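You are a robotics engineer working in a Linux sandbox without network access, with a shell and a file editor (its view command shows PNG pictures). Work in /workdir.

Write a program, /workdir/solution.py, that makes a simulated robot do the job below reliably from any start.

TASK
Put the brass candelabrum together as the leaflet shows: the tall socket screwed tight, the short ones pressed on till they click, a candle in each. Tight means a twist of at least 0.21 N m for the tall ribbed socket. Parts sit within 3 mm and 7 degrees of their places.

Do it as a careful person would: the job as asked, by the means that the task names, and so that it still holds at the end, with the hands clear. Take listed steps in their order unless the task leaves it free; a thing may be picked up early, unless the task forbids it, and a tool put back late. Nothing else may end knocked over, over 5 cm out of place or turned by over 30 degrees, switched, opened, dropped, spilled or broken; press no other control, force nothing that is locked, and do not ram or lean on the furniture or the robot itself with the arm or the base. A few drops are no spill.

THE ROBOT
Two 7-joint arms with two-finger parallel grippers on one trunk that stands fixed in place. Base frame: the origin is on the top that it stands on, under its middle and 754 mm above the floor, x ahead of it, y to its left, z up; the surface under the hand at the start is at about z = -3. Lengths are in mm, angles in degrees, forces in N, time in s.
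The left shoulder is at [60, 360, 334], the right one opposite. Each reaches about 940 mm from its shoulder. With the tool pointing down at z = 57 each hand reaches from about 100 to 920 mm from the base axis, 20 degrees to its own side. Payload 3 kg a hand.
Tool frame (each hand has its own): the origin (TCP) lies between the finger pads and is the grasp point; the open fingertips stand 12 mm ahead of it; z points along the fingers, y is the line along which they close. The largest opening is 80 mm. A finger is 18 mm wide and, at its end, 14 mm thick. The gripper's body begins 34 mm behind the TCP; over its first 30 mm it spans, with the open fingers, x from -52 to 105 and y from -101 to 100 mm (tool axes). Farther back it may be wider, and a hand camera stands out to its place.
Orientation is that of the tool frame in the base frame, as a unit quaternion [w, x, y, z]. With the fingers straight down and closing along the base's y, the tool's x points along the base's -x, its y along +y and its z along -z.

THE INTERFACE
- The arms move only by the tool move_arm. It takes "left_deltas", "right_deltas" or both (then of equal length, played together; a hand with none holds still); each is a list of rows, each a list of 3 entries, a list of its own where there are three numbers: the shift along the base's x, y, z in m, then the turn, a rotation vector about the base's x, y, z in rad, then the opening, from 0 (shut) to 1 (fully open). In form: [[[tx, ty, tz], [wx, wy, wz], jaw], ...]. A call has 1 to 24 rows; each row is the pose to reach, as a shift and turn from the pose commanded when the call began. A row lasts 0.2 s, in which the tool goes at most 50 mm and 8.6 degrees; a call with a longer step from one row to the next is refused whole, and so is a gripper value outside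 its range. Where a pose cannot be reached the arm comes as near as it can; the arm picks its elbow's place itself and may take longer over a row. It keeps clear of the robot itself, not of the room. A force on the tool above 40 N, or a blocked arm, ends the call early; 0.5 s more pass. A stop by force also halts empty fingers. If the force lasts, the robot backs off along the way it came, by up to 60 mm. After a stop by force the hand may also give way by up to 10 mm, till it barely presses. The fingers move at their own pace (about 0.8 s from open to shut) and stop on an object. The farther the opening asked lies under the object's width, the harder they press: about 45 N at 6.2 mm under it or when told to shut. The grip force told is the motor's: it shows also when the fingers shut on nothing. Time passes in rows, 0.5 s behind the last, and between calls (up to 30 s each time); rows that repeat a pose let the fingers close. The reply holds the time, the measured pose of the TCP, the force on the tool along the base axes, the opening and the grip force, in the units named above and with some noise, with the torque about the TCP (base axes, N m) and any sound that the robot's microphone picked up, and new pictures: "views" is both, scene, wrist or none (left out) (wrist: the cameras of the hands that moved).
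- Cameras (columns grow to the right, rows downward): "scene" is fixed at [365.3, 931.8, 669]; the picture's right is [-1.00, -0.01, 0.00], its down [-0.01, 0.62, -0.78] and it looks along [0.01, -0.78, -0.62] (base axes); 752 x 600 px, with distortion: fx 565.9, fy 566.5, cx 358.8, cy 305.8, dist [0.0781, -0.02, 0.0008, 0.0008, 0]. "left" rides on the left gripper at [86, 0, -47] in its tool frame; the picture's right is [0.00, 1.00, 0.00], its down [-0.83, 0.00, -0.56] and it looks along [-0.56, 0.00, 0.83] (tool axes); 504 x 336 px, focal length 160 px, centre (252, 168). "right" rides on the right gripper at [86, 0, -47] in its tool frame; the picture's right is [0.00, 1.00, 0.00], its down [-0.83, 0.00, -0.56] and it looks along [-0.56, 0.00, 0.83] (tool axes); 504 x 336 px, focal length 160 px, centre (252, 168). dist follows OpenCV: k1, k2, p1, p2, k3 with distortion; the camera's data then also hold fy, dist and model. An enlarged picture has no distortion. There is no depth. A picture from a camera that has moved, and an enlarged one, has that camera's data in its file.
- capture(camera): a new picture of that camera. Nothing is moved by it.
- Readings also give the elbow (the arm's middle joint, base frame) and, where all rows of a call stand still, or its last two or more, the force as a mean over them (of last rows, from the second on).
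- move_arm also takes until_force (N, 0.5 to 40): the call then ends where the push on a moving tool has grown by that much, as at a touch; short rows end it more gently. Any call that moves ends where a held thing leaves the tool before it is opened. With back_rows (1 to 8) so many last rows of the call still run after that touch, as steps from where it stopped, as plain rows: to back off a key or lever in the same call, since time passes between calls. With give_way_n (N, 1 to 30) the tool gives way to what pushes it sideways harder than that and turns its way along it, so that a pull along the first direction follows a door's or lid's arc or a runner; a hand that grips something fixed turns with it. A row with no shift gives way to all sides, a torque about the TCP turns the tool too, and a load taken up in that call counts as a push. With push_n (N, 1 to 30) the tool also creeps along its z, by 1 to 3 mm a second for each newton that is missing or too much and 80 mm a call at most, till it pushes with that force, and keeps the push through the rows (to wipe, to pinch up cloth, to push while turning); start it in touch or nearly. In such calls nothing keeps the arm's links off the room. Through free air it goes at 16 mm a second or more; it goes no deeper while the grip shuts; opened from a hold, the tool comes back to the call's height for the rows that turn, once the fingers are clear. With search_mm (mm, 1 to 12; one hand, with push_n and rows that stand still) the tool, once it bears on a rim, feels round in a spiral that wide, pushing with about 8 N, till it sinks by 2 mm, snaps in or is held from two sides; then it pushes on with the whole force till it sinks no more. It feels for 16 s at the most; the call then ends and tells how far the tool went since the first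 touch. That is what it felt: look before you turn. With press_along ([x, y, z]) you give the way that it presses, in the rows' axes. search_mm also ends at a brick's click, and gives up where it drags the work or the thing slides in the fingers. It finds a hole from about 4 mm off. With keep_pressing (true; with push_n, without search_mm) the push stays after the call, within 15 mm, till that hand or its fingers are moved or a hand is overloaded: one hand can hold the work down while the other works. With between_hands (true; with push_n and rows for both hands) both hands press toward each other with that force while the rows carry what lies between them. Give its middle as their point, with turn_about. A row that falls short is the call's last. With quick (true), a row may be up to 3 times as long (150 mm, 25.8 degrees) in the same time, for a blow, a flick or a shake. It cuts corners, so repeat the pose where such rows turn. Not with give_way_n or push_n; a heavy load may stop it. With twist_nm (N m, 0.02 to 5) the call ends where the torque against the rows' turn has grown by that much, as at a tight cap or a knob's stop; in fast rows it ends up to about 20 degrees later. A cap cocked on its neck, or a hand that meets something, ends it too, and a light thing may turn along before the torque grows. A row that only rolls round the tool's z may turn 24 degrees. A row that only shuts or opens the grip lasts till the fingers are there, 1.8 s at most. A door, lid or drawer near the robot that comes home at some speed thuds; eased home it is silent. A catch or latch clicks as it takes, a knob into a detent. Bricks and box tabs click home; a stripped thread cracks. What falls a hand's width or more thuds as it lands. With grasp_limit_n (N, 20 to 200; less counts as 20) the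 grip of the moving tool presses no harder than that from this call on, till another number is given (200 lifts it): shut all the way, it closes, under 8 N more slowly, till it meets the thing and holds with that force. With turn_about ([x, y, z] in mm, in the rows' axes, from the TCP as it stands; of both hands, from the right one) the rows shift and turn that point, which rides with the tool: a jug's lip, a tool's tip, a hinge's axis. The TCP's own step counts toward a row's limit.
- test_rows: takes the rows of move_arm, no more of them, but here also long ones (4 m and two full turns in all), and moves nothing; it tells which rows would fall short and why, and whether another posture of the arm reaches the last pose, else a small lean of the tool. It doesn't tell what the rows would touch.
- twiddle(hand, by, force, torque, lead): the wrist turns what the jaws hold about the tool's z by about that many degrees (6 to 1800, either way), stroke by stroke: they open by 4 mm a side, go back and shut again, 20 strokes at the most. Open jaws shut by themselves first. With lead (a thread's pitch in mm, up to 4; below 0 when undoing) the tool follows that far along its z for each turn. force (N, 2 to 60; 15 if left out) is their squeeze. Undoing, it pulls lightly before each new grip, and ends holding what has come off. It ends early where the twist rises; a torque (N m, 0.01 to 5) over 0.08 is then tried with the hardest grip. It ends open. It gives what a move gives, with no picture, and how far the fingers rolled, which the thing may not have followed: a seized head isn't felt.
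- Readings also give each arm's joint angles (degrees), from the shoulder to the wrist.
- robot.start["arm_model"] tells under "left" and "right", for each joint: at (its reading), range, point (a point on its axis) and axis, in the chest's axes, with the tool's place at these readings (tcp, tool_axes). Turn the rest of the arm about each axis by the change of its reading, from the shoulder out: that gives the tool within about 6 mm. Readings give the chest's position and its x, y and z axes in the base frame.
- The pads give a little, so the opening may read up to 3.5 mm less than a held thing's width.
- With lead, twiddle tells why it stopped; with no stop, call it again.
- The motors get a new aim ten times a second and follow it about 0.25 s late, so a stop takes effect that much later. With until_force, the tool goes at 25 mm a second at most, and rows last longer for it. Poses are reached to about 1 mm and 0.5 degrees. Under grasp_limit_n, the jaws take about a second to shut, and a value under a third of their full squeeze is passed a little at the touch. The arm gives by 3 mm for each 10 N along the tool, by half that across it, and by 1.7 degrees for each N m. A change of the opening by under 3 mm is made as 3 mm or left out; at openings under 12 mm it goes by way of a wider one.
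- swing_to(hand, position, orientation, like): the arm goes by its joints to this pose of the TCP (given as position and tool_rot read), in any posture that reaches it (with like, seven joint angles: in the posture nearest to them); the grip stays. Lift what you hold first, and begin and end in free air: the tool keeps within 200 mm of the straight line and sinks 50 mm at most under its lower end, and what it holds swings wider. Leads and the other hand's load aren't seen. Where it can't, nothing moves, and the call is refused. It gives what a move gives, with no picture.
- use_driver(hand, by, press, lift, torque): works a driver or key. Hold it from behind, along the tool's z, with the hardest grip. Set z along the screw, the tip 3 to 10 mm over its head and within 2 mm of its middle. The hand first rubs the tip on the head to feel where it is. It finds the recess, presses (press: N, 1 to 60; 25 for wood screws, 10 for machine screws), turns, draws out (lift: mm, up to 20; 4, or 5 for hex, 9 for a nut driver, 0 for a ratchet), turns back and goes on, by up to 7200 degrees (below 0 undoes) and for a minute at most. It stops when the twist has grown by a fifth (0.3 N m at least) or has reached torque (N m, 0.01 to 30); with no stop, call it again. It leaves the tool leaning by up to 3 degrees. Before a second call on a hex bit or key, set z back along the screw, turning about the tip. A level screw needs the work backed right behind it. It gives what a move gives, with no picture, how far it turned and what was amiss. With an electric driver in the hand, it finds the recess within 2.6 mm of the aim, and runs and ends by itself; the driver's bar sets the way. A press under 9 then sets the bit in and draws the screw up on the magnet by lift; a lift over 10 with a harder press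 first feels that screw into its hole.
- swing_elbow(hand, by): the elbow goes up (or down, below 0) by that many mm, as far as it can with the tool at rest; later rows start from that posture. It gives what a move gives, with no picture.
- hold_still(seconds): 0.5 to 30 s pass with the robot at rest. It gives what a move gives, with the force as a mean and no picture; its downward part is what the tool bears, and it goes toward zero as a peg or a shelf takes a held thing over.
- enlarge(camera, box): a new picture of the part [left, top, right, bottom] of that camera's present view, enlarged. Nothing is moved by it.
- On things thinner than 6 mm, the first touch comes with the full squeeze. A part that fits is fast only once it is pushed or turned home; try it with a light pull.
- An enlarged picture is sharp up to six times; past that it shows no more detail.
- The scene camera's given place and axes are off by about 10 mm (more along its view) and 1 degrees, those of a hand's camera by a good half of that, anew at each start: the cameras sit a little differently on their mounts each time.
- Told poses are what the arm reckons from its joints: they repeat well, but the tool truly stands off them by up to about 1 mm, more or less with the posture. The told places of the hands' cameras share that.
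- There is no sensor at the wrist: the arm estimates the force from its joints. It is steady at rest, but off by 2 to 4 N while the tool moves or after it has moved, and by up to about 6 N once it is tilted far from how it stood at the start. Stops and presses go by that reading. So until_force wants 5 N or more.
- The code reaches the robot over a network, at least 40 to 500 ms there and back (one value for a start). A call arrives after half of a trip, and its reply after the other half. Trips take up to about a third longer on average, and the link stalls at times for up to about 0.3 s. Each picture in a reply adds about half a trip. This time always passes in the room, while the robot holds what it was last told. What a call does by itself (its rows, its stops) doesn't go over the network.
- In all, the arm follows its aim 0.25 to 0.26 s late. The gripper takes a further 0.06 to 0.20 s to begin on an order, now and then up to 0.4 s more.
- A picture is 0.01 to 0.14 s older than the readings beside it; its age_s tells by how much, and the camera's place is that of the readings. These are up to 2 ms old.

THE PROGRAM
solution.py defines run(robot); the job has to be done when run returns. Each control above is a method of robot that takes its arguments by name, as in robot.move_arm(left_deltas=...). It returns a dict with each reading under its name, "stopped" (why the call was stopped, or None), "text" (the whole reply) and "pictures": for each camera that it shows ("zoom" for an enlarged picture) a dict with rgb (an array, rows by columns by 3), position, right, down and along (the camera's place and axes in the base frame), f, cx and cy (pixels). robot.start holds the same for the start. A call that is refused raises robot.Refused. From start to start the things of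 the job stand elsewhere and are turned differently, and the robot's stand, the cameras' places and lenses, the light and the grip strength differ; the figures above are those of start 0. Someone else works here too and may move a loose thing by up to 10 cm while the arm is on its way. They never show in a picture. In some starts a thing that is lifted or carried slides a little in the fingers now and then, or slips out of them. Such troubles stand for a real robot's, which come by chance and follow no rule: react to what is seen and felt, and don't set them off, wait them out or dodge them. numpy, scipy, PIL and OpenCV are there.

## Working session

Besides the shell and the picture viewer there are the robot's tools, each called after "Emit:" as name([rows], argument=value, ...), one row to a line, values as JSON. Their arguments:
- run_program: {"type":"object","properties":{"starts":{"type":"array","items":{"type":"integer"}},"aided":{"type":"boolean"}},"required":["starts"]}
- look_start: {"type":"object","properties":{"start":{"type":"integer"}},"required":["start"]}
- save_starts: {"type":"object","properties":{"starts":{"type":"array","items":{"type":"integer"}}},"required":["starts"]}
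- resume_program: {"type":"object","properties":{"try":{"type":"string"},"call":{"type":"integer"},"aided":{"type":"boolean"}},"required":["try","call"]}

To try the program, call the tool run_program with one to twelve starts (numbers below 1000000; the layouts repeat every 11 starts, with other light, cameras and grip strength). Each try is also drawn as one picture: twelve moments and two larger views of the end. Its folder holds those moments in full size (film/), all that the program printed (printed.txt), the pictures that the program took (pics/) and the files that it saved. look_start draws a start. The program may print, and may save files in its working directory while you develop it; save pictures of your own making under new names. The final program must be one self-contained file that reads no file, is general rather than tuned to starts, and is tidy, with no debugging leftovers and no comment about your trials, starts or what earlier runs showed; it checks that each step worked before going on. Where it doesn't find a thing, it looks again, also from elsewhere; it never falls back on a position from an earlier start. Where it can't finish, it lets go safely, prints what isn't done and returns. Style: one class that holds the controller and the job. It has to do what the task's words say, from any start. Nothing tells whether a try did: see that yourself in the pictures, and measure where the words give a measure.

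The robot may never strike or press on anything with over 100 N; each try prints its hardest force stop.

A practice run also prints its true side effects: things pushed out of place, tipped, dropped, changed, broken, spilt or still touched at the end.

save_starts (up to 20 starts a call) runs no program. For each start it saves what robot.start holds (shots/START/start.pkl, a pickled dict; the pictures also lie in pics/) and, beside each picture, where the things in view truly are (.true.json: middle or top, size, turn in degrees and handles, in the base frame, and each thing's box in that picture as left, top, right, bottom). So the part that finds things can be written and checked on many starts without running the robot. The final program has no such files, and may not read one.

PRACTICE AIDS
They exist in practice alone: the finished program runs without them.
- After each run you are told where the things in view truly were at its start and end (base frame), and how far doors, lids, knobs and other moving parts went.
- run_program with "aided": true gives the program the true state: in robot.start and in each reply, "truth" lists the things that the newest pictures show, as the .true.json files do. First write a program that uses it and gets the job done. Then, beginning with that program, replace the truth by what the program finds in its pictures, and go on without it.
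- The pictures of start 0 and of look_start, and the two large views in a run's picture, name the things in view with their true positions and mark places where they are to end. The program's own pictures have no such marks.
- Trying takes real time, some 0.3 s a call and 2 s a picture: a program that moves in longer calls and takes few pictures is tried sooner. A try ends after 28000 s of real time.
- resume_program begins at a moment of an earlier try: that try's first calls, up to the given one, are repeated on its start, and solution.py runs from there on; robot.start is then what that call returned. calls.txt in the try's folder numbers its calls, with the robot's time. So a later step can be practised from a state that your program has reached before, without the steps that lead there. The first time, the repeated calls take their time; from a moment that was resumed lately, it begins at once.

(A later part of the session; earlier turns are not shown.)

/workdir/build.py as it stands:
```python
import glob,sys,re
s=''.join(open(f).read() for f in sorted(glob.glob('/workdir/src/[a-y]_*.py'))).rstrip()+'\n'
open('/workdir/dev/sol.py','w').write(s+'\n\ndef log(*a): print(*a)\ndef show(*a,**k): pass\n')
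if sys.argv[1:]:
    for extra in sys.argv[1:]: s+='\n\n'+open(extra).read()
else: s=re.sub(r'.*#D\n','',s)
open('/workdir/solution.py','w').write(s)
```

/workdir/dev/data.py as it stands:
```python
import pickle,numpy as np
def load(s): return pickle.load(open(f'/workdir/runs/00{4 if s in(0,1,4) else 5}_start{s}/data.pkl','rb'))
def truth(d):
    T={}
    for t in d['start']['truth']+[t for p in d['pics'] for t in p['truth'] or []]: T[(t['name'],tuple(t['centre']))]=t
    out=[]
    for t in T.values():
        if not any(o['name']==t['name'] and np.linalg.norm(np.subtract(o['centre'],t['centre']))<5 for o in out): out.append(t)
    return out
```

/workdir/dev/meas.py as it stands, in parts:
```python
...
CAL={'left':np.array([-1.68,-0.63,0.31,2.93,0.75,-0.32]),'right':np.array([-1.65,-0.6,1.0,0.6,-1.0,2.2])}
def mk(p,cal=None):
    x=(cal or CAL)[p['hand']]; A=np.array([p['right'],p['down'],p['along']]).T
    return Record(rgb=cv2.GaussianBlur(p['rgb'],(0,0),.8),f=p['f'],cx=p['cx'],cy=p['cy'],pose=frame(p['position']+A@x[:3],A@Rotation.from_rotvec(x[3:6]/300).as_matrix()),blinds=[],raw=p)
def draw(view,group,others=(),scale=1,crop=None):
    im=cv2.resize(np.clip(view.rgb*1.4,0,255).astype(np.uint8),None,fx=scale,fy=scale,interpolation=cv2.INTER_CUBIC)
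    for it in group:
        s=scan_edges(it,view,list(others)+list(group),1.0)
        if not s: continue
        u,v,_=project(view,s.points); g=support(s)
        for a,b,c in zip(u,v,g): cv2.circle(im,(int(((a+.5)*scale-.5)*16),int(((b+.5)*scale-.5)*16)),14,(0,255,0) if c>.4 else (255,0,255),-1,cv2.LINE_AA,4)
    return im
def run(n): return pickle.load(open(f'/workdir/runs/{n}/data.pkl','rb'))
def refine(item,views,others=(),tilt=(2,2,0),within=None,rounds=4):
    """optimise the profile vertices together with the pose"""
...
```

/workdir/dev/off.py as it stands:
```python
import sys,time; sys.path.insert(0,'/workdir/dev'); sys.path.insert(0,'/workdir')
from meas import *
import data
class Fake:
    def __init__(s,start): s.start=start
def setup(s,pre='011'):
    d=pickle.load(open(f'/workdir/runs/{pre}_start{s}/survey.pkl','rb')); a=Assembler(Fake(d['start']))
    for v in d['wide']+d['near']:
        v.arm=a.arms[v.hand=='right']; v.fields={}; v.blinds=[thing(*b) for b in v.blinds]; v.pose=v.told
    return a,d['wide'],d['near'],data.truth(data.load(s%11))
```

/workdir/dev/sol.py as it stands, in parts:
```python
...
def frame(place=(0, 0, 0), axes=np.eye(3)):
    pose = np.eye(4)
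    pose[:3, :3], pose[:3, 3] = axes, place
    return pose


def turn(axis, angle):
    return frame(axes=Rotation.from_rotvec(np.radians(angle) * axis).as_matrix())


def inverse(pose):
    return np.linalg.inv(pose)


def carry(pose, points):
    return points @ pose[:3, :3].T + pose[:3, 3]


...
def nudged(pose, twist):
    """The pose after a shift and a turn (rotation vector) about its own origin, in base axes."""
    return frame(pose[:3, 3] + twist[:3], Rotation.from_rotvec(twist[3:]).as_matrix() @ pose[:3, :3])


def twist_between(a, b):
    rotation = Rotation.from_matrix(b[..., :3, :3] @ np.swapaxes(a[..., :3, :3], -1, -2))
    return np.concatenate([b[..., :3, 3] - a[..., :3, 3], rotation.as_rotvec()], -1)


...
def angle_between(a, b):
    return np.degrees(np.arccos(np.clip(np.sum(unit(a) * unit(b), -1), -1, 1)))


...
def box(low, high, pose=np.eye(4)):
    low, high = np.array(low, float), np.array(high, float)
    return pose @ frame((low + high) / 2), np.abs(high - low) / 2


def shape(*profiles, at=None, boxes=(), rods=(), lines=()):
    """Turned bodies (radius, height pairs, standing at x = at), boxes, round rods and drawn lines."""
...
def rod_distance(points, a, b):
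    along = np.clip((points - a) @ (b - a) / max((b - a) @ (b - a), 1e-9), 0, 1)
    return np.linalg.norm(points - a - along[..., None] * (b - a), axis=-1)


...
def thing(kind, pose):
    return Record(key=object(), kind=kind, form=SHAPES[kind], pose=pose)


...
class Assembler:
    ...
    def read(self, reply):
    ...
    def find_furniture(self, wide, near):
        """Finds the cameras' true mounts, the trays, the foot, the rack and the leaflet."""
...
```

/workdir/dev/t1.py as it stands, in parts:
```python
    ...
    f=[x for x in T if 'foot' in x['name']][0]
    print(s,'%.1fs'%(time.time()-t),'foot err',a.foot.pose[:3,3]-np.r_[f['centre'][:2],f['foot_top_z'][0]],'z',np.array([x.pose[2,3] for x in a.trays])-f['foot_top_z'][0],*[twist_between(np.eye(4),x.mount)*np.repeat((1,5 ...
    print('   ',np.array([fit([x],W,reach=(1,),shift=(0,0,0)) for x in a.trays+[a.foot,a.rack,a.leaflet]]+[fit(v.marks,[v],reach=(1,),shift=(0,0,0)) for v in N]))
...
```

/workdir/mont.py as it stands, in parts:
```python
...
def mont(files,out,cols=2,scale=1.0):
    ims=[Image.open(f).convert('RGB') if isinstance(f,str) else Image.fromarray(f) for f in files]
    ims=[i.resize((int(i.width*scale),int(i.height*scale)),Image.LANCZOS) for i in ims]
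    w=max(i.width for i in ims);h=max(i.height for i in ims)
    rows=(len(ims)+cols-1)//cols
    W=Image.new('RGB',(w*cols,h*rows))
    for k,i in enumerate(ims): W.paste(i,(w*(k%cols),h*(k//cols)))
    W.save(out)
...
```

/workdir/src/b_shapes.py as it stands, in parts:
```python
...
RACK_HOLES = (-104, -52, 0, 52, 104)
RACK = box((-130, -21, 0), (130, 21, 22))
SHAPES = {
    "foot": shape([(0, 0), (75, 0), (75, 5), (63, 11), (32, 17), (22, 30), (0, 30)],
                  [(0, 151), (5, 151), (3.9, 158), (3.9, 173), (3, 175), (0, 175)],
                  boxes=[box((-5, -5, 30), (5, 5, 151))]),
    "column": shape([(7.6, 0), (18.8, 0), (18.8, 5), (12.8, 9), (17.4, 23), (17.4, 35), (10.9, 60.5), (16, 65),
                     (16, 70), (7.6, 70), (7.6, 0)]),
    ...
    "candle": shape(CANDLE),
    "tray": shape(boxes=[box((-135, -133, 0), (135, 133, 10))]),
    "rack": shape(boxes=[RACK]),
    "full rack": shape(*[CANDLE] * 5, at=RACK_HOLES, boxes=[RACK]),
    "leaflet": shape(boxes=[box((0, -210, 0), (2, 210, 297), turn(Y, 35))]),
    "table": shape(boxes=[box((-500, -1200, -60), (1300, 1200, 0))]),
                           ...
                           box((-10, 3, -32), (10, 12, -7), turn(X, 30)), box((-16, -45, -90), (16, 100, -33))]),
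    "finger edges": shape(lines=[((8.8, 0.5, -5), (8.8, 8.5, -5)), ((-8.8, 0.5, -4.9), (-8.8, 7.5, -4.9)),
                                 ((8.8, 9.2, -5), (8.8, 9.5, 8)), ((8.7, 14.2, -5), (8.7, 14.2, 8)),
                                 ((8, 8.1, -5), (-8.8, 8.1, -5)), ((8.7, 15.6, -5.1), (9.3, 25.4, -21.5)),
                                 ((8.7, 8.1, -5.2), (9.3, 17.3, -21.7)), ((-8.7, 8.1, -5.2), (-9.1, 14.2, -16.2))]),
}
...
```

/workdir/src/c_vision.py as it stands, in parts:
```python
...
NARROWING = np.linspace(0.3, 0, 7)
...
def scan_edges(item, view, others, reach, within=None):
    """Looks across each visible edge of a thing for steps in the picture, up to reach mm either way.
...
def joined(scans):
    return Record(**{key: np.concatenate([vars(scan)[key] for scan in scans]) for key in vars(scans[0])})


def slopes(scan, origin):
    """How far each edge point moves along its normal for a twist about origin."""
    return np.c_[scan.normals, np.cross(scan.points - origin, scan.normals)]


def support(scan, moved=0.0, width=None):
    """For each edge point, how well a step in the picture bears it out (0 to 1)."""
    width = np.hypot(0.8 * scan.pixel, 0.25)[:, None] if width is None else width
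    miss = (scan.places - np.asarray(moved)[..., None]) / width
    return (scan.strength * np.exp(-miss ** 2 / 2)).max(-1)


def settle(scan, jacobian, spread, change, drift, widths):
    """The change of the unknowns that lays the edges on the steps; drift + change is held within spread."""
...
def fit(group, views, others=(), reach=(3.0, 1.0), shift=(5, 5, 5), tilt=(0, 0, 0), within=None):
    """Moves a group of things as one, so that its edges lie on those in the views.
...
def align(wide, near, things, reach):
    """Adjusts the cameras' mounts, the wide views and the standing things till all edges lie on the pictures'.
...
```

View /workdir/v/a.png

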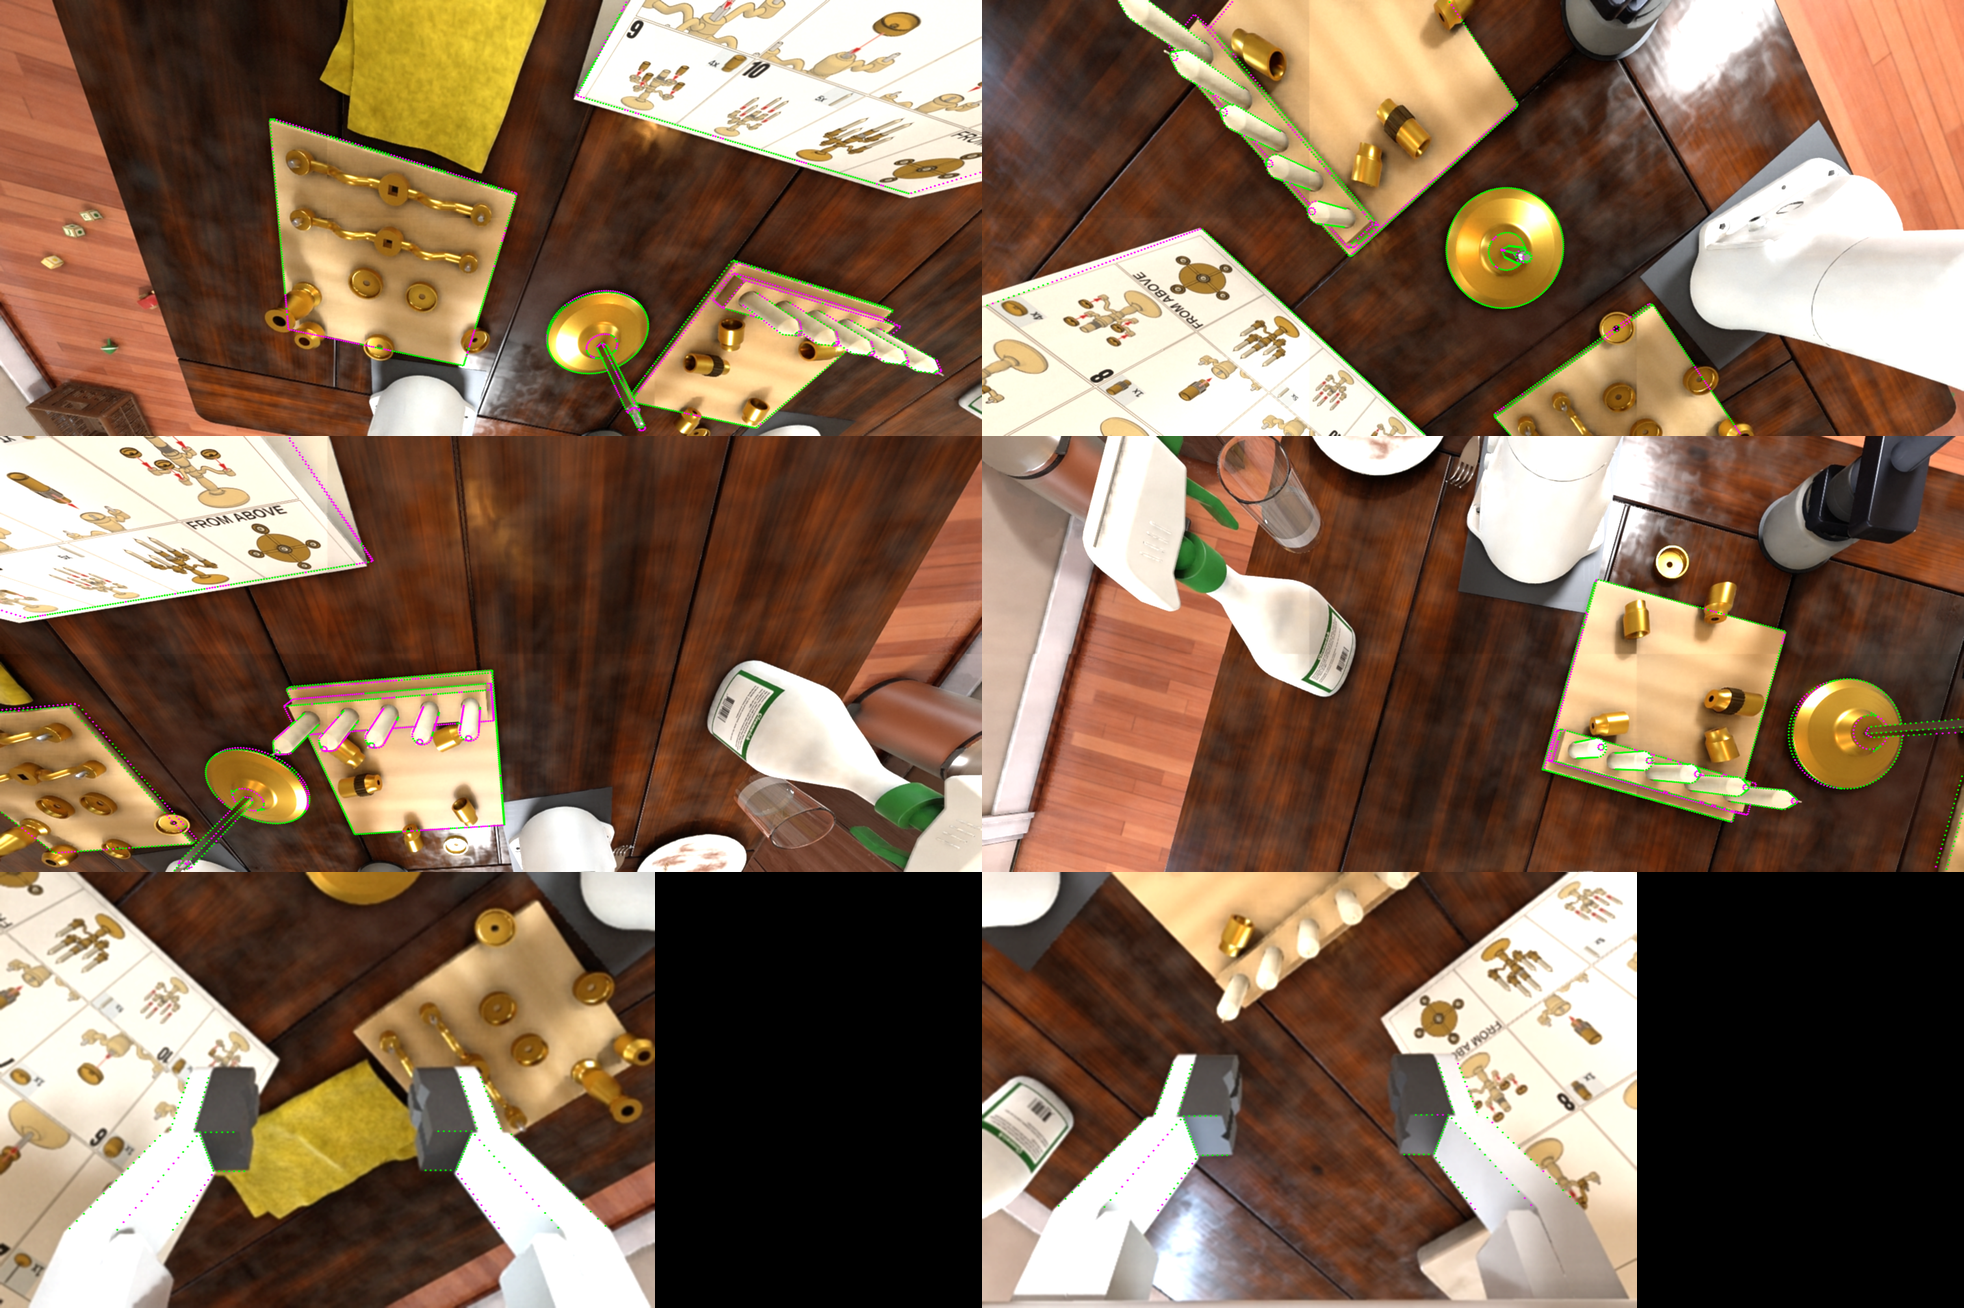

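```bash
cd /workdir/dev && cat > t2.py <<'E'
from off import *
a,W,N,T=setup(8); a.find_furniture(W,N)
V=pickle.load(open('/workdir/v/V8.pkl','rb'))
for v in N:
    x=CAL[v.hand]; v.pose=v.told@nudged(np.eye(4),np.r_[x[:3],x[3:]/300]); p0=v.marks[0].pose.copy()
    sc=fit(v.marks,[v],reach=(3,1,1)); print(v.hand,sc,(v.marks[0].pose-p0)[:3,3]@v.pose[:3,:3])
    for m in v.marks:
        s=scan_edges(m,v,(),1.0); L=carry(inverse(m.pose),s.points); k=np.argmax(s.strength*np.exp(-s.places**2),1); r=s.places[np.arange(len(k)),k]; n=s.normals@m.pose[:3,:3]
        print([np.round(np.median((n*r[:,None])[rod_distance(L,*l)<1e-3],0),2).tolist() for l in m.form.lines])
def boxfit(it,V,others=()):
    pose,half=it.form.boxes[0]; half=half.copy(); pose=pose.copy()
    for far in (8,5,3,2,2):
        s=joined([x for x in (scan_edges(it,v,others,far) for v in V) if x]); P=it.pose@pose
        L=carry(inverse(P),s.points); n=s.normals@P[:3,:3]
        J=np.c_[slopes(s,P[:3,3]),n*L/half]; sp=np.r_[3,3,3,np.radians([5,5,2] if it.kind=='leaflet' else [.01,.01,2]),3,3,3]
        c=settle(s,J,sp,np.zeros(9),np.zeros(9),far*NARROWING); P=nudged(P,c[:6]); half=half+c[6:]; pose=inverse(it.pose)@P; it.form=shape(boxes=[(pose,half)])
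    print(it.kind,P[:3,3],2*half,'tilt',angle_between(P[:3,2],Z),support(s,J@c).mean())
for t in a.trays+[a.leaflet]: boxfit(t,V,[a.rack])
c=[thing('candle',frame(np.r_[x['centre'][:2],8.8])) for x in T if 'candle' in x['name']]
for x in c: print(fit([x],V,[thing('rack',a.rack.pose)]+c),x.pose[:3,3],carry(inverse(a.trays[1].pose),x.pose[:3,3]))
r=thing('rack',frame(c[2].pose[:3,3],a.rack.pose[:3,:3])); r.form=shape(boxes=[box((-130,-20,24),(130,20,29))]); boxfit(r,V,c)
d=run('006_start8'); C=[mk(p) for p in d['pics'] if p['tag'] in('candle','foot')]
ims=[draw(v,[r]+c) for v in C[:3]]+[draw(v,[]) for v in C[3:6]]
for n in('007','008'):
    print([(i,p['tag']) for i,p in enumerate(run(n+'_start8')['pics'])])
mont.mont(ims,'/workdir/v/a.png',3)
E
python3 t2.py
```

```text
coarse mount [-1.42 -1.91  1.53]
coarse mount [-2.82 -0.56  1.93]
coarse [(np.float64(0.5607166455758539), array([317.24, 419.48,  -3.29]), np.float64(-5.851371375549613)), (np.float64(0.7246535177624155), array([ 259.93, -146.16,   -1.92]), np.float64(-5.8657186846102665)), (np.float64(0.47027091928911957), array([262.2 , 108.76,   1.09]), np.float64(-17.169055116779546))]
left 0.7580774288274839 [ 0.3   0.82 -2.08]
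[[0.04, 0.0, 0.09], [0.02, -0.0, 0.05], [-0.03, -0.08, 0.0], [-0.0, -0.01, -0.0], [0.0, -0.02, 0.01], [0.04, 0.05, 0.03], [0.07, 0.11, 0.06], [-0.19, -0.38, -0.2]]
[[-0.04, 0.0, -0.08], [-0.05, 0.0, -0.11], [-0.04, -0.1, 0.0], [0.03, 0.05, -0.0], [0.0, 0.02, -0.02], [-0.0, -0.0, -0.0], [0.08, 0.11, 0.07], [-0.27, -0.5, -0.27]]
right 0.7683863320825917 [ 0.08 -0.07 -0.11]
[[0.04, -0.0, 0.07], [0.01, 0.0, 0.02], [-0.03, -0.1, 0.0], [0.01, 0.02, -0.0], [0.0, -0.02, 0.01], [0.05, 0.06, 0.04], [0.13, 0.2, 0.11], [-0.19, -0.36, -0.19]]
[[0.01, -0.0, 0.02], [-0.02, 0.0, -0.06], [-0.02, -0.06, 0.0], [-0.02, -0.05, -0.0], [-0.0, 0.02, -0.01], [0.0, 0.01, 0.0], [0.07, 0.1, 0.06], [-0.19, -0.34, -0.18]]Traceback (most recent call last):
  File "/workdir/dev/t2.py", line 18, in <module>
    for t in a.trays+[a.leaflet]: boxfit(t,V,[a.rack])
                                  ~~~~~~^^^^^^^^^^^^^^
  File "/workdir/dev/t2.py", line 13, in boxfit
    s=joined([x for x in (scan_edges(it,v,others,far) for v in V) if x]); P=it.pose@pose
                         ^^^^^^^^^^^^^^^^^^^^^^^^^^^^^^^^^^^^^^^^
  File "/workdir/dev/t2.py", line 13, in <genexpr>
    s=joined([x for x in (scan_edges(it,v,others,far) for v in V) if x]); P=it.pose@pose
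                          ~~~~~~~~~~^^^^^^^^^^^^^^^^^
  File "/workdir/dev/sol.py", line 340, in scan_edges
    eye = view.pose[:3, 3]
          ^^^^^^^^^
AttributeError: 'tuple' object has no attribute 'pose'
```

View /workdir/v/a.png

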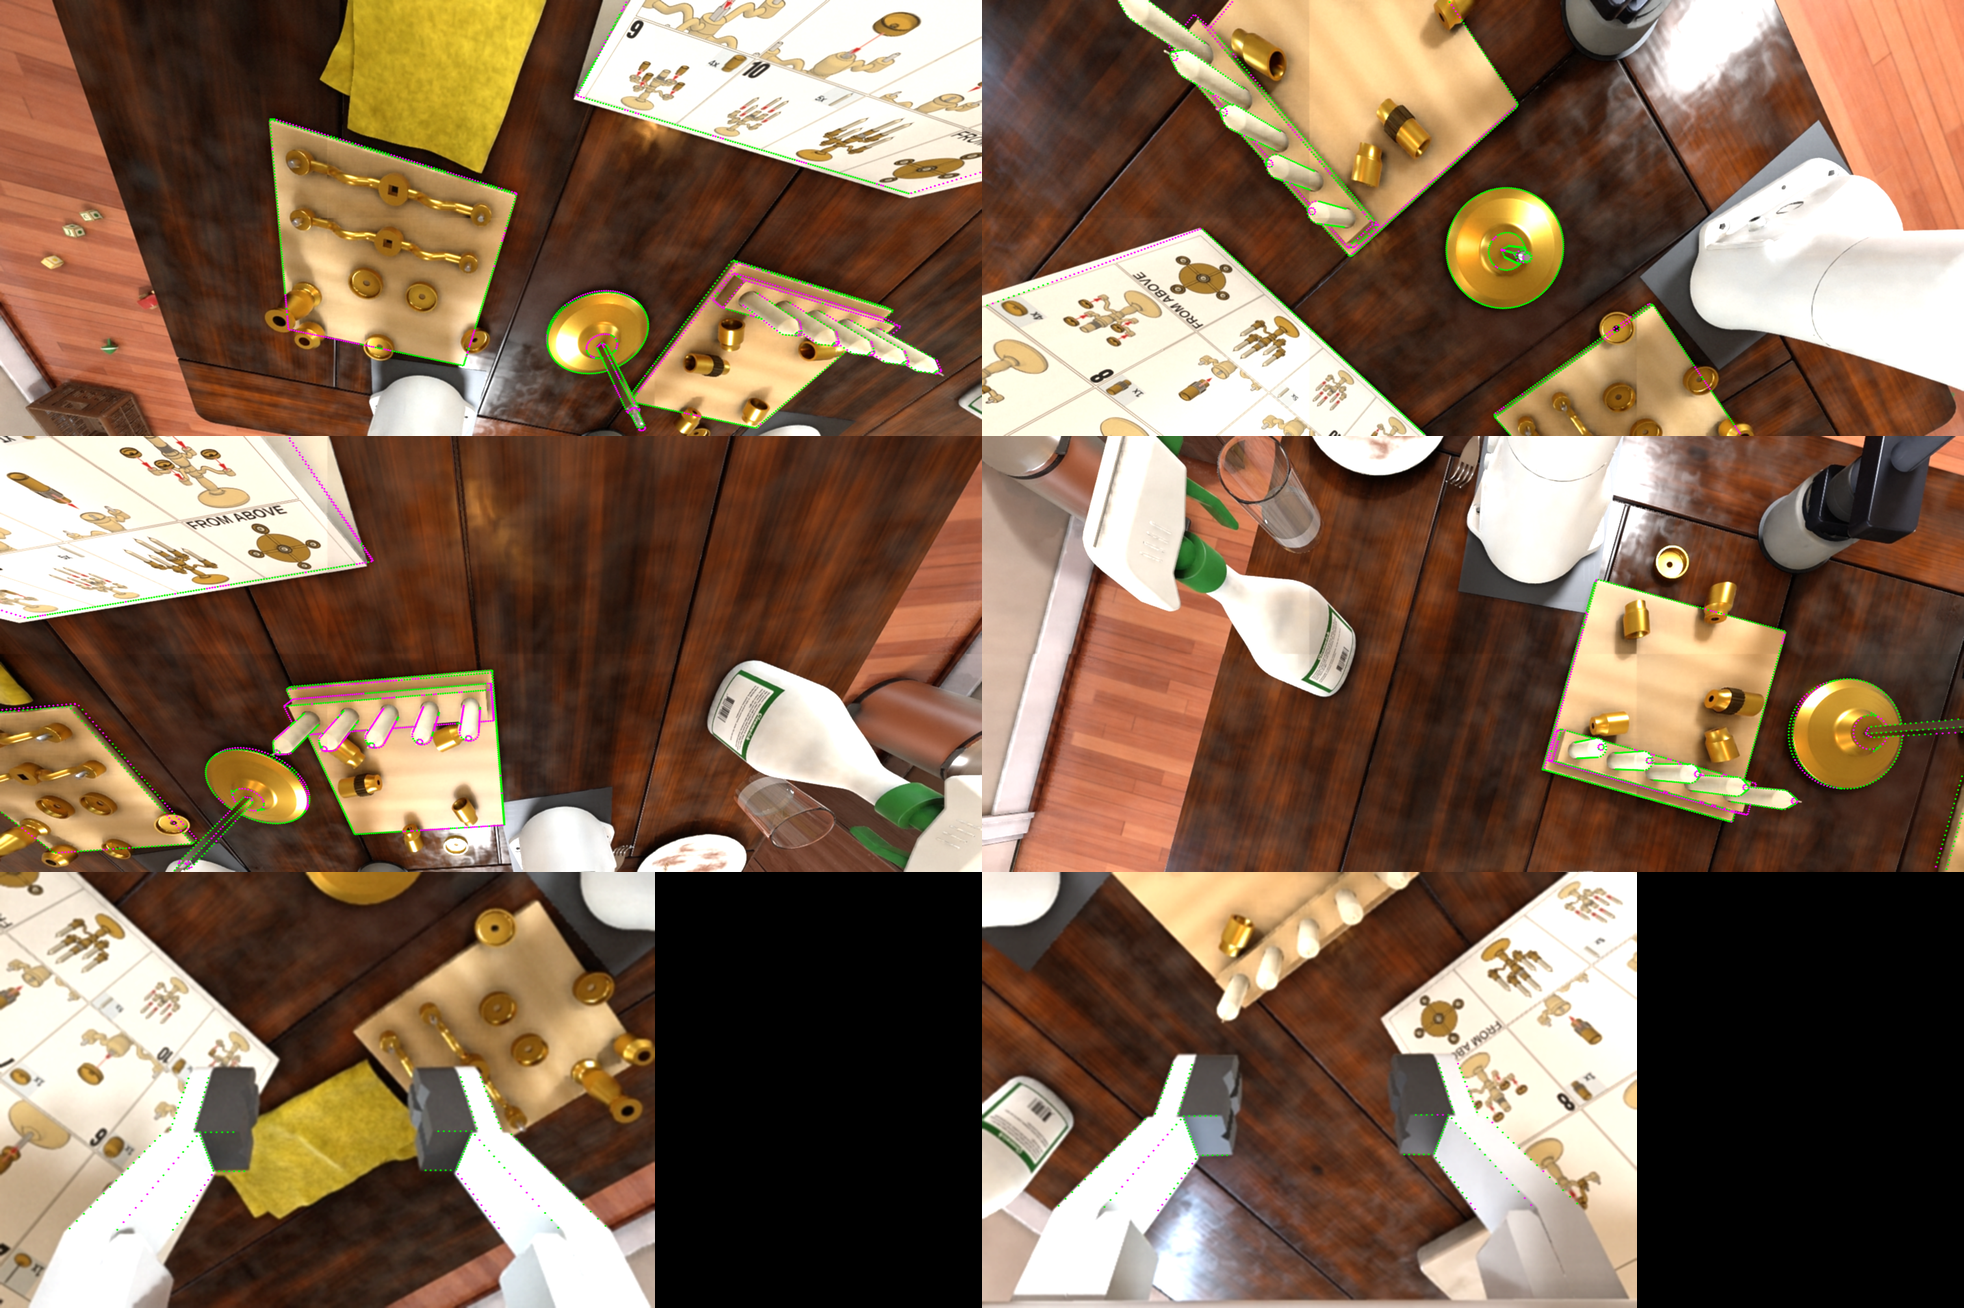

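```bash
cd /workdir && python3 - <<'E'
p='src/b_shapes.py'; s=open(p).read()
s=s.replace('''((8.8, 9.2, -5), (8.8, 9.5, 8)), ((8.7, 14.2, -5), (8.7, 14.2, 8)),''','''((8.8, 9.1, -5), (8.8, 9.4, 8)), ((8.7, 14.2, -5), (8.7, 14.2, 8)),''')
s=s.replace('''((8.7, 8.1, -5.2), (9.3, 17.3, -21.7)), ((-8.7, 8.1, -5.2), (-9.1, 14.2, -16.2))]),''','''((8.7, 8.3, -5.2), (9.3, 17.5, -21.7))]),''')
open(p,'w').write(s)
E
python3 build.py; cd dev; cat > t2.py <<'E'
from off import *
sol.log=lambda*a:0
def boxfit(it,V,others=(),fars=(8,5,3,2,2)):
    pose,half=it.form.boxes[0]; half=half.copy(); pose=pose.copy()
    for far in fars:
        s=joined([x for x in (scan_edges(it,v,others,far) for v in V) if x]); P=it.pose@pose
        L=carry(inverse(P),s.points); n=s.normals@P[:3,:3]
        J=np.c_[slopes(s,P[:3,3]),n*L/half]; sp=np.r_[3,3,3,np.radians([5,5,2] if it.kind=='leaflet' else [.01,.01,2]),3,3,3 if it.kind!='tray' else 1e-3]
        c=settle(s,J,sp,np.zeros(9),np.zeros(9),far*NARROWING); P=nudged(P,c[:6]); half=half+c[6:]; pose=inverse(it.pose)@P; it.form=shape(boxes=[(pose,half)])
    print(' ',it.kind,P[:3,3]-z0*Z,2*half,'tilt %.1f %.2f'%(angle_between(P[:3,2],Z),support(s,J@c).mean()))
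K={'drip pan':'pan','short candle':'candle','curved arm':'arm','tall column':'column','brass ball':'ball'}
for st in (3,9,0,8):
    a,W,N,T=setup(st); a.find_furniture(W,N)
    P=[thing(K[x['name']],frame(np.r_[x['centre'][:2],x['foot_top_z'][0]])@turn(Z,x['yaw'])) for x in T if x['name'] in K and x['tilt']==0]; P0=np.array([p.pose[:3,3] for p in P])
    align(W,N,P,(4,3,2,1.5)); E=np.array([p.pose[:3,3] for p in P])-P0
    z0=np.median([p.pose[2,3] for p in P])-10
    print(st,*[twist_between(np.eye(4),x.mount)*np.repeat((1,57.3),3) for x in a.arms],*[(k,E[[p.kind==k for p in P]].mean(0).round(1).tolist()) for k in set(p.kind for p in P)])
    for t in a.trays+[a.leaflet]: boxfit(t,W,[a.rack]+P)
    c=sorted([p for p in P if p.kind=='candle'],key=lambda p:p.pose[1,3]); print('  c',carry(inverse(a.trays[1].pose),c[2].pose[:3,3]))
    r=thing('rack',frame(c[2].pose[:3,3],a.rack.pose[:3,:3])); r.form=shape(boxes=[box((-130,-18,22),(130,18,27))]); boxfit(r,W,P,(5,3,2))
    refine(a.foot,W,tilt=(0,0,3)); print(a.foot.pose[2,3]-z0)
d=run('006_start8'); C=[mk(p,{x.name:twist_between(np.eye(4),x.mount)*np.repeat((1,300),3) for x in a.arms}) for p in d['pics'] if p['tag'] in('candle','foot')]
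ims=[draw(v,[r]+c) for v in C[:3]]+[draw(v,[]) for v in C[3:6]]
for n in('007','008'):
    print([(i,p['tag']) for i,p in enumerate(run(n+'_start8')['pics'])])
mont.mont(ims,'/workdir/v/a.png',3)
E
python3 t2.py
```

```text
3 [ 2.15 -2.48  8.76 -0.1  -0.49  0.54] [-1.83 -5.27  3.79  0.41  0.34  0.11] ('ball', [-0.9, 0.6, -1.3]) ('candle', [-0.1, -0.9, 0.9]) ('arm', [0.1, -0.3, -0.5]) ('column', [-0.8, 0.1, -1.2]) ('pan', [-0.3, -0.6, -0.3])
  tray [314.21 389.66   4.18] [270.25 268.59  10.  ] tilt 0.7 0.76
  tray [ 308.24 -179.91    4.88] [269.39 268.7   10.  ] tilt 0.3 0.72
  leaflet [594.84 -19.1  127.59] [  0.12 419.62 297.89] tilt 31.6 0.40
  c [99.29 -0.28 10.52]
  rack [ 407.87 -183.1    32.76] [254.36  39.99  -0.13] tilt 0.3 0.74
foot 0.73 [296.6  113.77  -7.42] [-0. -0.  1.] yaw 21.6 [((0.0, 0.0), (74.76, 0.0), (74.76, 8.04), (63.0, 11.0), (33.27, 18.06), (21.93, 29.3), (0.0, 29.3)), ((0.0, 149.57), (4.9, 149.57), (4.14, 157.73), (4.14, 171.73), (3.14, 174.12), (0.0, 174.12))]
0.8979761375513782
9 [-0.24 -2.37  5.5  -0.38 -0.15  0.17] [-3.34 -3.39 -7.72 -0.04 -0.57  0.25] ('candle', [-0.2, -0.6, 0.8]) ('pan', [0.1, -0.5, -0.4]) ('arm', [0.3, -1.0, -1.0]) ('column', [0.7, -0.5, -1.5])
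  tray [330.95 426.04   4.98] [269.61 267.69  10.  ] tilt 0.9 0.71
  tray [ 277.28 -140.75    5.64] [268.93 268.14  10.  ] tilt 0.1 0.69
  leaflet [576.06   6.48 126.72] [  0.17 414.93 299.42] tilt 30.8 0.66
  c [98.57 -0.34 10.43]
  rack [ 376.25 -152.77   33.23] [255.21  40.04  -0.23] tilt 0.1 0.73
foot 0.82 [379.31 151.63   5.26] [-0.  0.  1.] yaw -2.1 [((0.0, 0.0), (74.79, 0.0), (74.79, 0.2), (61.9, 9.32), (31.42, 16.34), (22.02, 22.75), (0.0, 22.75)), ((0.0, 148.58), (3.65, 148.58), (4.1, 157.69), (4.1, 169.27), (2.27, 168.82), (0.0, 168.82))]
8.845288547345573
0 [-3.58 -3.94 -3.73 -0.06  0.25  0.58] [-12.59  -0.74  11.35   0.15   0.01  -0.32] ('ball', [-0.7, 0.4, -1.6]) ('candle', [0.6, -0.4, 0.2]) ('arm', [0.2, 0.0, -1.3]) ('column', [-0.3, 0.6, -2.1]) ('pan', [0.1, -0.1, -1.1])
  tray [345.51 373.35   4.17] [270.42 269.13  10.  ] tilt 0.7 0.78
  tray [ 265.46 -189.12    5.21] [269.12 268.28  10.  ] tilt 0.4 0.72
  leaflet [ 597.22 -110.98  127.24] [ -4.52 422.68 297.02] tilt 36.6 0.76
  c [99.87 -0.59  9.91]
  rack [ 363.13 -209.25   32.7 ] [255.82  39.78   0.12] tilt 0.4 0.68
foot 0.77 [377.77 103.1    4.49] [-0. -0.  1.] yaw -19.7 [((0.0, 0.0), (74.86, 0.0), (74.86, 0.29), (62.09, 9.66), (30.85, 16.11), (21.96, 22.87), (0.0, 22.87)), ((0.0, 148.05), (4.44, 148.05), (3.79, 157.09), (3.79, 172.74), (3.14, 172.38), (0.0, 172.38))]
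8.64110540372741
8 [-2.01 -1.44  2.34  0.6   0.13 -0.12] [-1.63 -0.55  1.11  0.09 -0.2   0.45] ('ball', [-0.8, -0.0, -1.6]) ('candle', [-0.6, -0.6, -0.1]) ('arm', [-0.2, -0.8, -1.6]) ('column', [-0.5, -0.0, -1.9]) ('pan', [-0.5, -0.6, -1.0])
  tray [317.64 420.22   4.63] [269.52 268.67  10.  ] tilt 0.3 0.70
  tray [ 260.32 -146.35    5.88] [268.93 268.13  10.  ] tilt 0.4 0.67
  leaflet [607.55  21.77 124.35] [  0.41 414.46 297.54] tilt 31.0 0.71
  c [100.61   0.41  10.58]
  rack [ 359.98 -155.82   33.55] [260.66  40.2   -0.53] tilt 0.4 0.66
foot 0.73 [262.67 108.5   -0.38] [0. 0. 1.] yaw -19.3 [((0.0, 0.0), (74.6, 0.0), (74.6, 7.67), (63.0, 11.0), (33.02, 17.78), (21.95, 28.89), (0.0, 28.89)), ((0.0, 150.12), (4.68, 150.12), (3.96, 157.85), (3.96, 171.9), (3.29, 173.94), (0.0, 173.94))]
1.9623119971954108
[(0, 'column'), (1, 'incolumn'), (2, 'aftercolumn'), (3, 'arm'), (4, 'arm'), (5, 'arm'), (6, 'arm'), (7, 'inarm'), (8, 'afterarm'), (9, 'inarm'), (10, 'afterarm'), (11, 'ball'), (12, 'inball'), (13, 'afterball'), (14, 'pan'), (15, 'inpan'), (16, 'afterpan')]
[(0, 'ball'), (1, 'afterball'), (2, 'pan'), (3, 'inpan'), (4, 'afterpan'), (5, 'inpan'), (6, 'afterpan'), (7, 'intall'), (8, 'aftertall'), (9, 'sc')]
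```

```bash
cd /workdir/dev; cat > t3.py <<'E'
from off import *
cal={'left':np.array([-1.95,-1.4,2.37,3.1,.65,-.3]),'right':CAL['right']}
d=run('006_start8'); C=[mk(p,cal) for p in d['pics'] if p['tag'] in('foot','stem')]
f=thing('foot',frame((262.5,108.5,-2))@turn(Z,-109))
f.form=shape([(0, 0), (75, 0), (75, 8), (62, 18), (31, 24), (22, 30), (0, 30)],[(0, 151), (5, 151), (3.9, 158), (3.9, 173), (3, 175), (0, 175)],boxes=f.form.boxes)
refine(f,C,tilt=(0,0,3))
S=[mk(p,cal) for p in run('007_start8')['pics'] if p['tag'] in('aftercolumn',)]
mont.mont([draw(v,[f]) for v in C[:2]+C[3:5]]+[draw(v,[]) for v in C[1:2]+S],'/workdir/v/a.png',3,1.2)
E
python3 t3.py
```

```text
foot 0.85 [262.87 108.98  -2.31] [ 0. -0.  1.] yaw -109.1 [((0.0, 0.0), (74.27, 0.0), (74.27, 10.35), (62.0, 18.0), (31.0, 24.0), (21.43, 30.69), (0.0, 30.69)), ((0.0, 150.49), (5.04, 150.49), (3.89, 158.37), (3.89, 173.89), (3.03, 175.6), (0.0, 175.6))]
```

View /workdir/v/a.png

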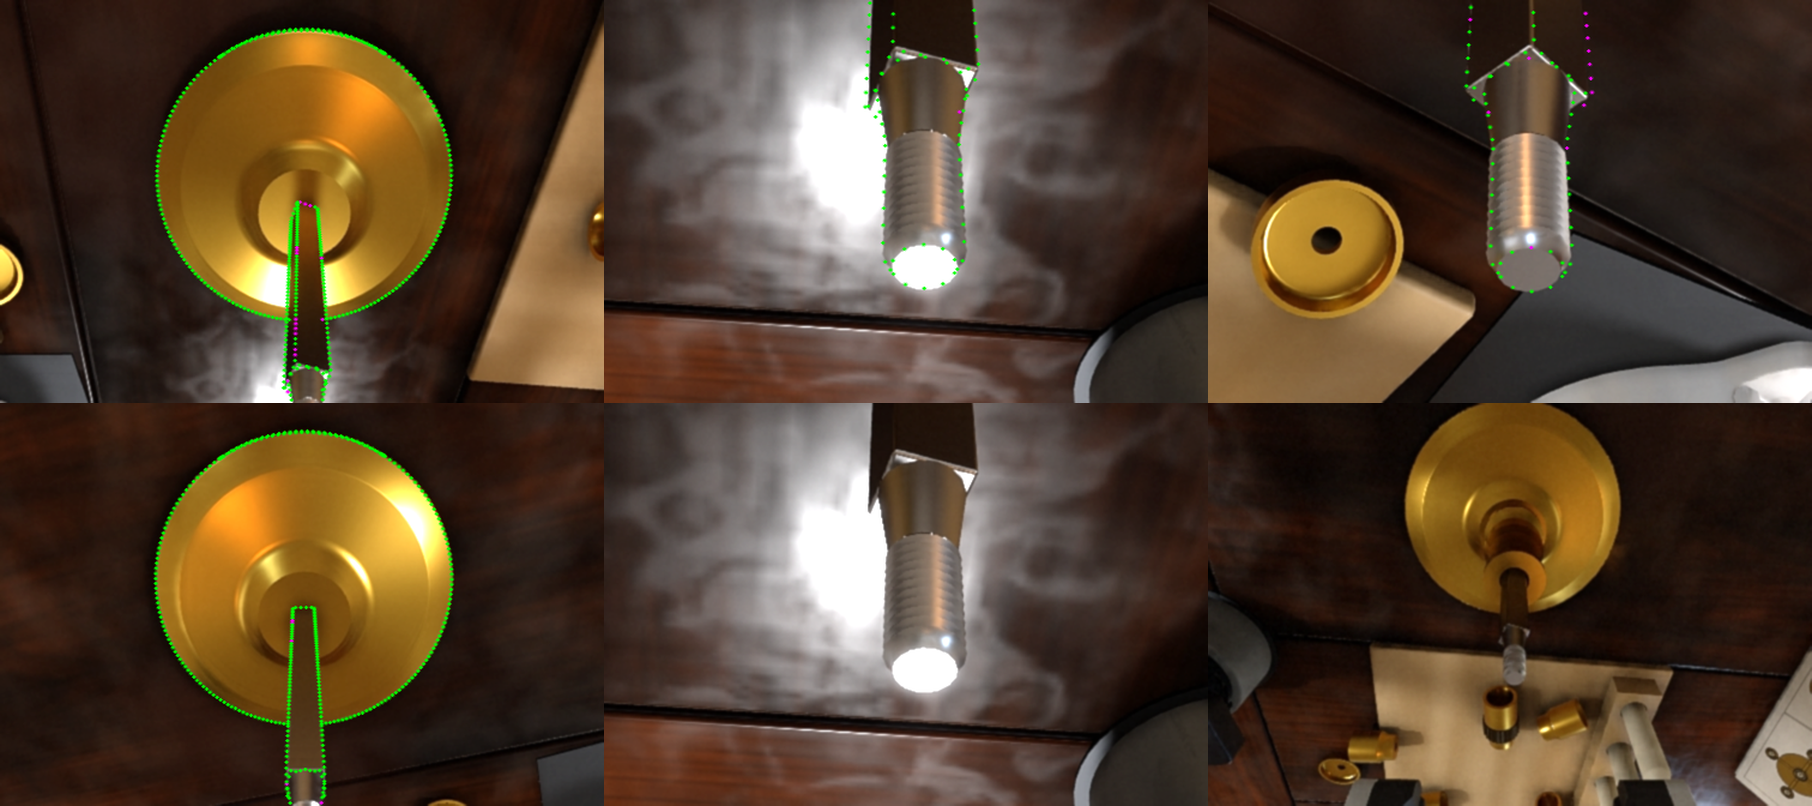

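```bash
cd /workdir && python3 - <<'E'
p='src/b_shapes.py'; s=open(p).read()
a=s.index('    "foot": shape('); b=s.index('    "column"')
s=s[:a]+'''    "foot": shape([(0, 0), (74.6, 0), (74.6, 9.7), (63, 14), (31, 20), (21.8, 30), (0, 30)],
                  [(0, 150), (5, 150), (3.9, 158), (3.9, 173.3), (3, 175), (0, 175)],
                  boxes=[box((-5, -5, 30), (5, 5, 150))]),
'''+s[b:]
s=s.replace('RACK = box((-130, -21, 0), (130, 21, 22))','RACK = box((-130, -20, 20), (130, 20, 23))')
s=s.replace('box((-135, -133, 0), (135, 133, 10))','box((-134.6, -134.6, 0), (134.6, 134.6, 10))').replace('turn(Y, 35)','turn(Y, 31)')
a=s.index('    "finger edges"'); b=s.index('}\n\n\n@lru')
s=s[:a]+'''    "finger edges": shape(lines=[((8.8, 0.5, -5.5), (8.8, 8.5, -5.5)), ((-8.8, 0.5, -5.4), (-8.8, 7.5, -5.4)),
                                 ((8.8, 9.1, -5.5), (8.8, 9.4, 7.5)), ((8.7, 14.2, -5.5), (8.7, 14.2, 7.5)),
                                 ((8, 8.1, -5.5), (-8.8, 8.1, -5.5)), ((8.7, 15.6, -5.6), (9.3, 25.4, -22)),
                                 ((8.7, 8.3, -5.7), (9.3, 17.5, -22.2))]),
'''+s[b:]
open(p,'w').write(s)
E
cat > src/e_job.py <<'E'
# ------------------------------------------------------------------------------------- parts
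# count: how many there are; rests: the tilts at which it can lie; holds: heights of the TCP on its axis;
# width: what the fingers meet there.

PARTS = {
    "column": Record(count=1, rests=(0, 92.5, 180), holds=(73, 29), width=32),
    "arm": Record(count=2, rests=(0,), holds=(16,), width=32),
    "ball": Record(count=1, rests=(0, 54, 90), holds=(18, 15), width=36),
    "pan": Record(count=5, rests=(0, 22, 180), holds=(14.5,), width=44),
    "tall socket": Record(count=1, rests=(0, 90, 180), holds=(48,), width=30),
    "short socket": Record(count=4, rests=(0, 90, 180), holds=(34,), width=30),
    "candle": Record(count=5, rests=(0, 90), holds=(80,), width=21),
}
CAMERA = frame((86, 0, -47), np.transpose([Y, (-0.8264, 0, -0.5631), (-0.5631, 0, 0.8264)]))
FOCUS, PICTURE = 160, np.array((504, 336))
STATIONS = [(420, 300, 350, -170, 0), (430, 380, 350, -10, 34), (330, 120, 350, 45, 18)]


def resting(kind, place, tilt, yaw):
    """The pose of a part that lies, tilted and turned, with its middle over a place."""
    form, lean = SHAPES[kind], turn(X, tilt)
    corners = np.array([(0, -r, z) for _, profile in form.lathes for r, z in profile]) - form.middle
    return frame(place - carry(lean, corners)[:, 2].min() * Z) @ turn(Z, yaw) @ lean @ frame(-form.middle)


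E
python3 build.py; cd dev; cat > t1.py <<'E'
from off import *
sol.log=lambda*a:0
for s in map(int,sys.argv[1:]):
    a,W,N,T=setup(s); t=time.time(); a.find_furniture(W,N)
    f=[x for x in T if 'foot' in x['name']][0]
    print(s,'%.1fs'%(time.time()-t),'foot err',a.foot.pose[:3,3]-np.r_[f['centre'][:2],f['foot_top_z'][0]],'z',np.array([x.pose[2,3] for x in a.trays])-f['foot_top_z'][0],*[(twist_between(np.eye(4),x.mount)*np.repeat((1,57.3),3)).round(1) for x in a.arms],
      np.array([fit([x],W,reach=(1,),shift=(0,0,0)) for x in a.trays+[a.foot,a.rack,a.leaflet]]+[fit(v.marks,[v],reach=(1,),shift=(0,0,0)) for v in N]),carry(inverse(a.trays[1].pose),a.rack.pose[:3,3]).round())
    for v in W: v.fields={}
    pickle.dump((a,W,T),open(f'/workdir/v/F{s}.pkl','wb'))
E
python3 t1.py 0 1 2 3 4 5 > /tmp/a & python3 t1.py 6 7 8 9 10 > /tmp/b; wait; cat /tmp/a /tmp/b | tr -s ' '
```

```text
0 19.4s foot err [ 0.93 0.05 -0.5 ] z [-1. -1.49] [-3.5 -3.6 -4. -0.1 0.3 0.6] [-12.6 -0.4 10.8 0.2 0. -0.3] [0.79 0.74 0.72 0.63 0.69 0.84 0.83] [100. 0. 11.]
1 19.4s foot err [0.93 0.16 0.39] z [-0.63 -0.47] [-5.1 -2.8 -0.8 0.3 -0.8 0.2] [-2. -1.5 8.5 0.2 0.2 -0.3] [0.74 0.69 0.7 0.58 0.62 0.85 0.83] [100. 0. 11.]
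2 12.6s foot err [ 0.05 -0.21 -0.92] z [-1.84 -1.54] [-3.7 1.6 1. 0. -0. -0.3] [ 0.3 -2.1 3.3 0.1 0.6 -0.8] [0.76 0.76 0.73 0.61 0.67 0.83 0.79] [100. 0. 11.]
3 11.7s foot err [1.09 0.4 0.33] z [-0.36 -0.51] [ 2.3 -2.2 8.5 -0.1 -0.5 0.6] [-1.9 -4.9 3.5 0.4 0.4 0.1] [0.76 0.68 0.71 0.69 0.39 0.83 0.76] [99. 0. 12.]
4 18.2s foot err [0.94 0.55 0. ] z [-0.66 -0.77] [-3.6 2.2 5. 0.1 0.2 0.1] [ 2.9 5.3 -2. 0.7 0.2 -0. ] [0.77 0.75 0.76 0.73 0.63 0.91 0.73] [99. 0. 12.]
5 5.1s foot err [ 0.4 -0.17 -0.05] z [-0.91 -0.67] [-12.6 2.9 -12.4 0.2 0.6 0.4] [ 3.5 -2.4 2.8 0. 0.5 0.5] [0.83 0.74 0.77 0.66 0.45 0.87 0.88] [100. -0. 11.]
6 19.7s foot err [-0.35 0.03 -0.65] z [-1.23 -1.23] [ -0.3 -0.7 -12.1 -0. -0.8 -0.1] [-5.6 2. -1.3 0. 0.4 0.2] [0.8 0.71 0.72 0.7 0.64 0.83 0.81] [99. 0. 12.]
7 19.7s foot err [-0.04 1.4 -0.64] z [-0.64 -1.59] [ 2.3 0.4 3.1 -0. -0.2 0.5] [ 3.7 -6.6 10.6 0.1 0.3 -0.1] [0.71 0.68 0.71 0.69 0.66 0.86 0.82] [100. 0. 11.]
8 12.9s foot err [-0.57 0.36 -0.85] z [-1.39 -1.35] [-2. -1.1 2. 0.6 0.2 -0.1] [-1.8 -0.3 0.6 0.1 -0.2 0.4] [0.72 0.7 0.74 0.67 0.52 0.84 0.83] [100. 0. 11.]
9 11.3s foot err [0.25 0.19 0.04] z [-0.67 -0.39] [-0.2 -2. 5.2 -0.3 -0.2 0.2] [-3.4 -3.1 -8.3 -0. -0.5 0.2] [0.79 0.69 0.75 0.69 0.72 0.86 0.85] [100. 0. 11.]
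10 17.9s foot err [ 0.83 0.14 -0.42] z [-1.12 -0.69] [ 7. 1. 6.5 0.9 -0.2 -0.3] [-1.7 1.9 4.2 -0.5 -0.3 -0.1] [0.8 0.68 0.61 0.6 0.31 0.8 0.87] [100. 0. 10.]
```

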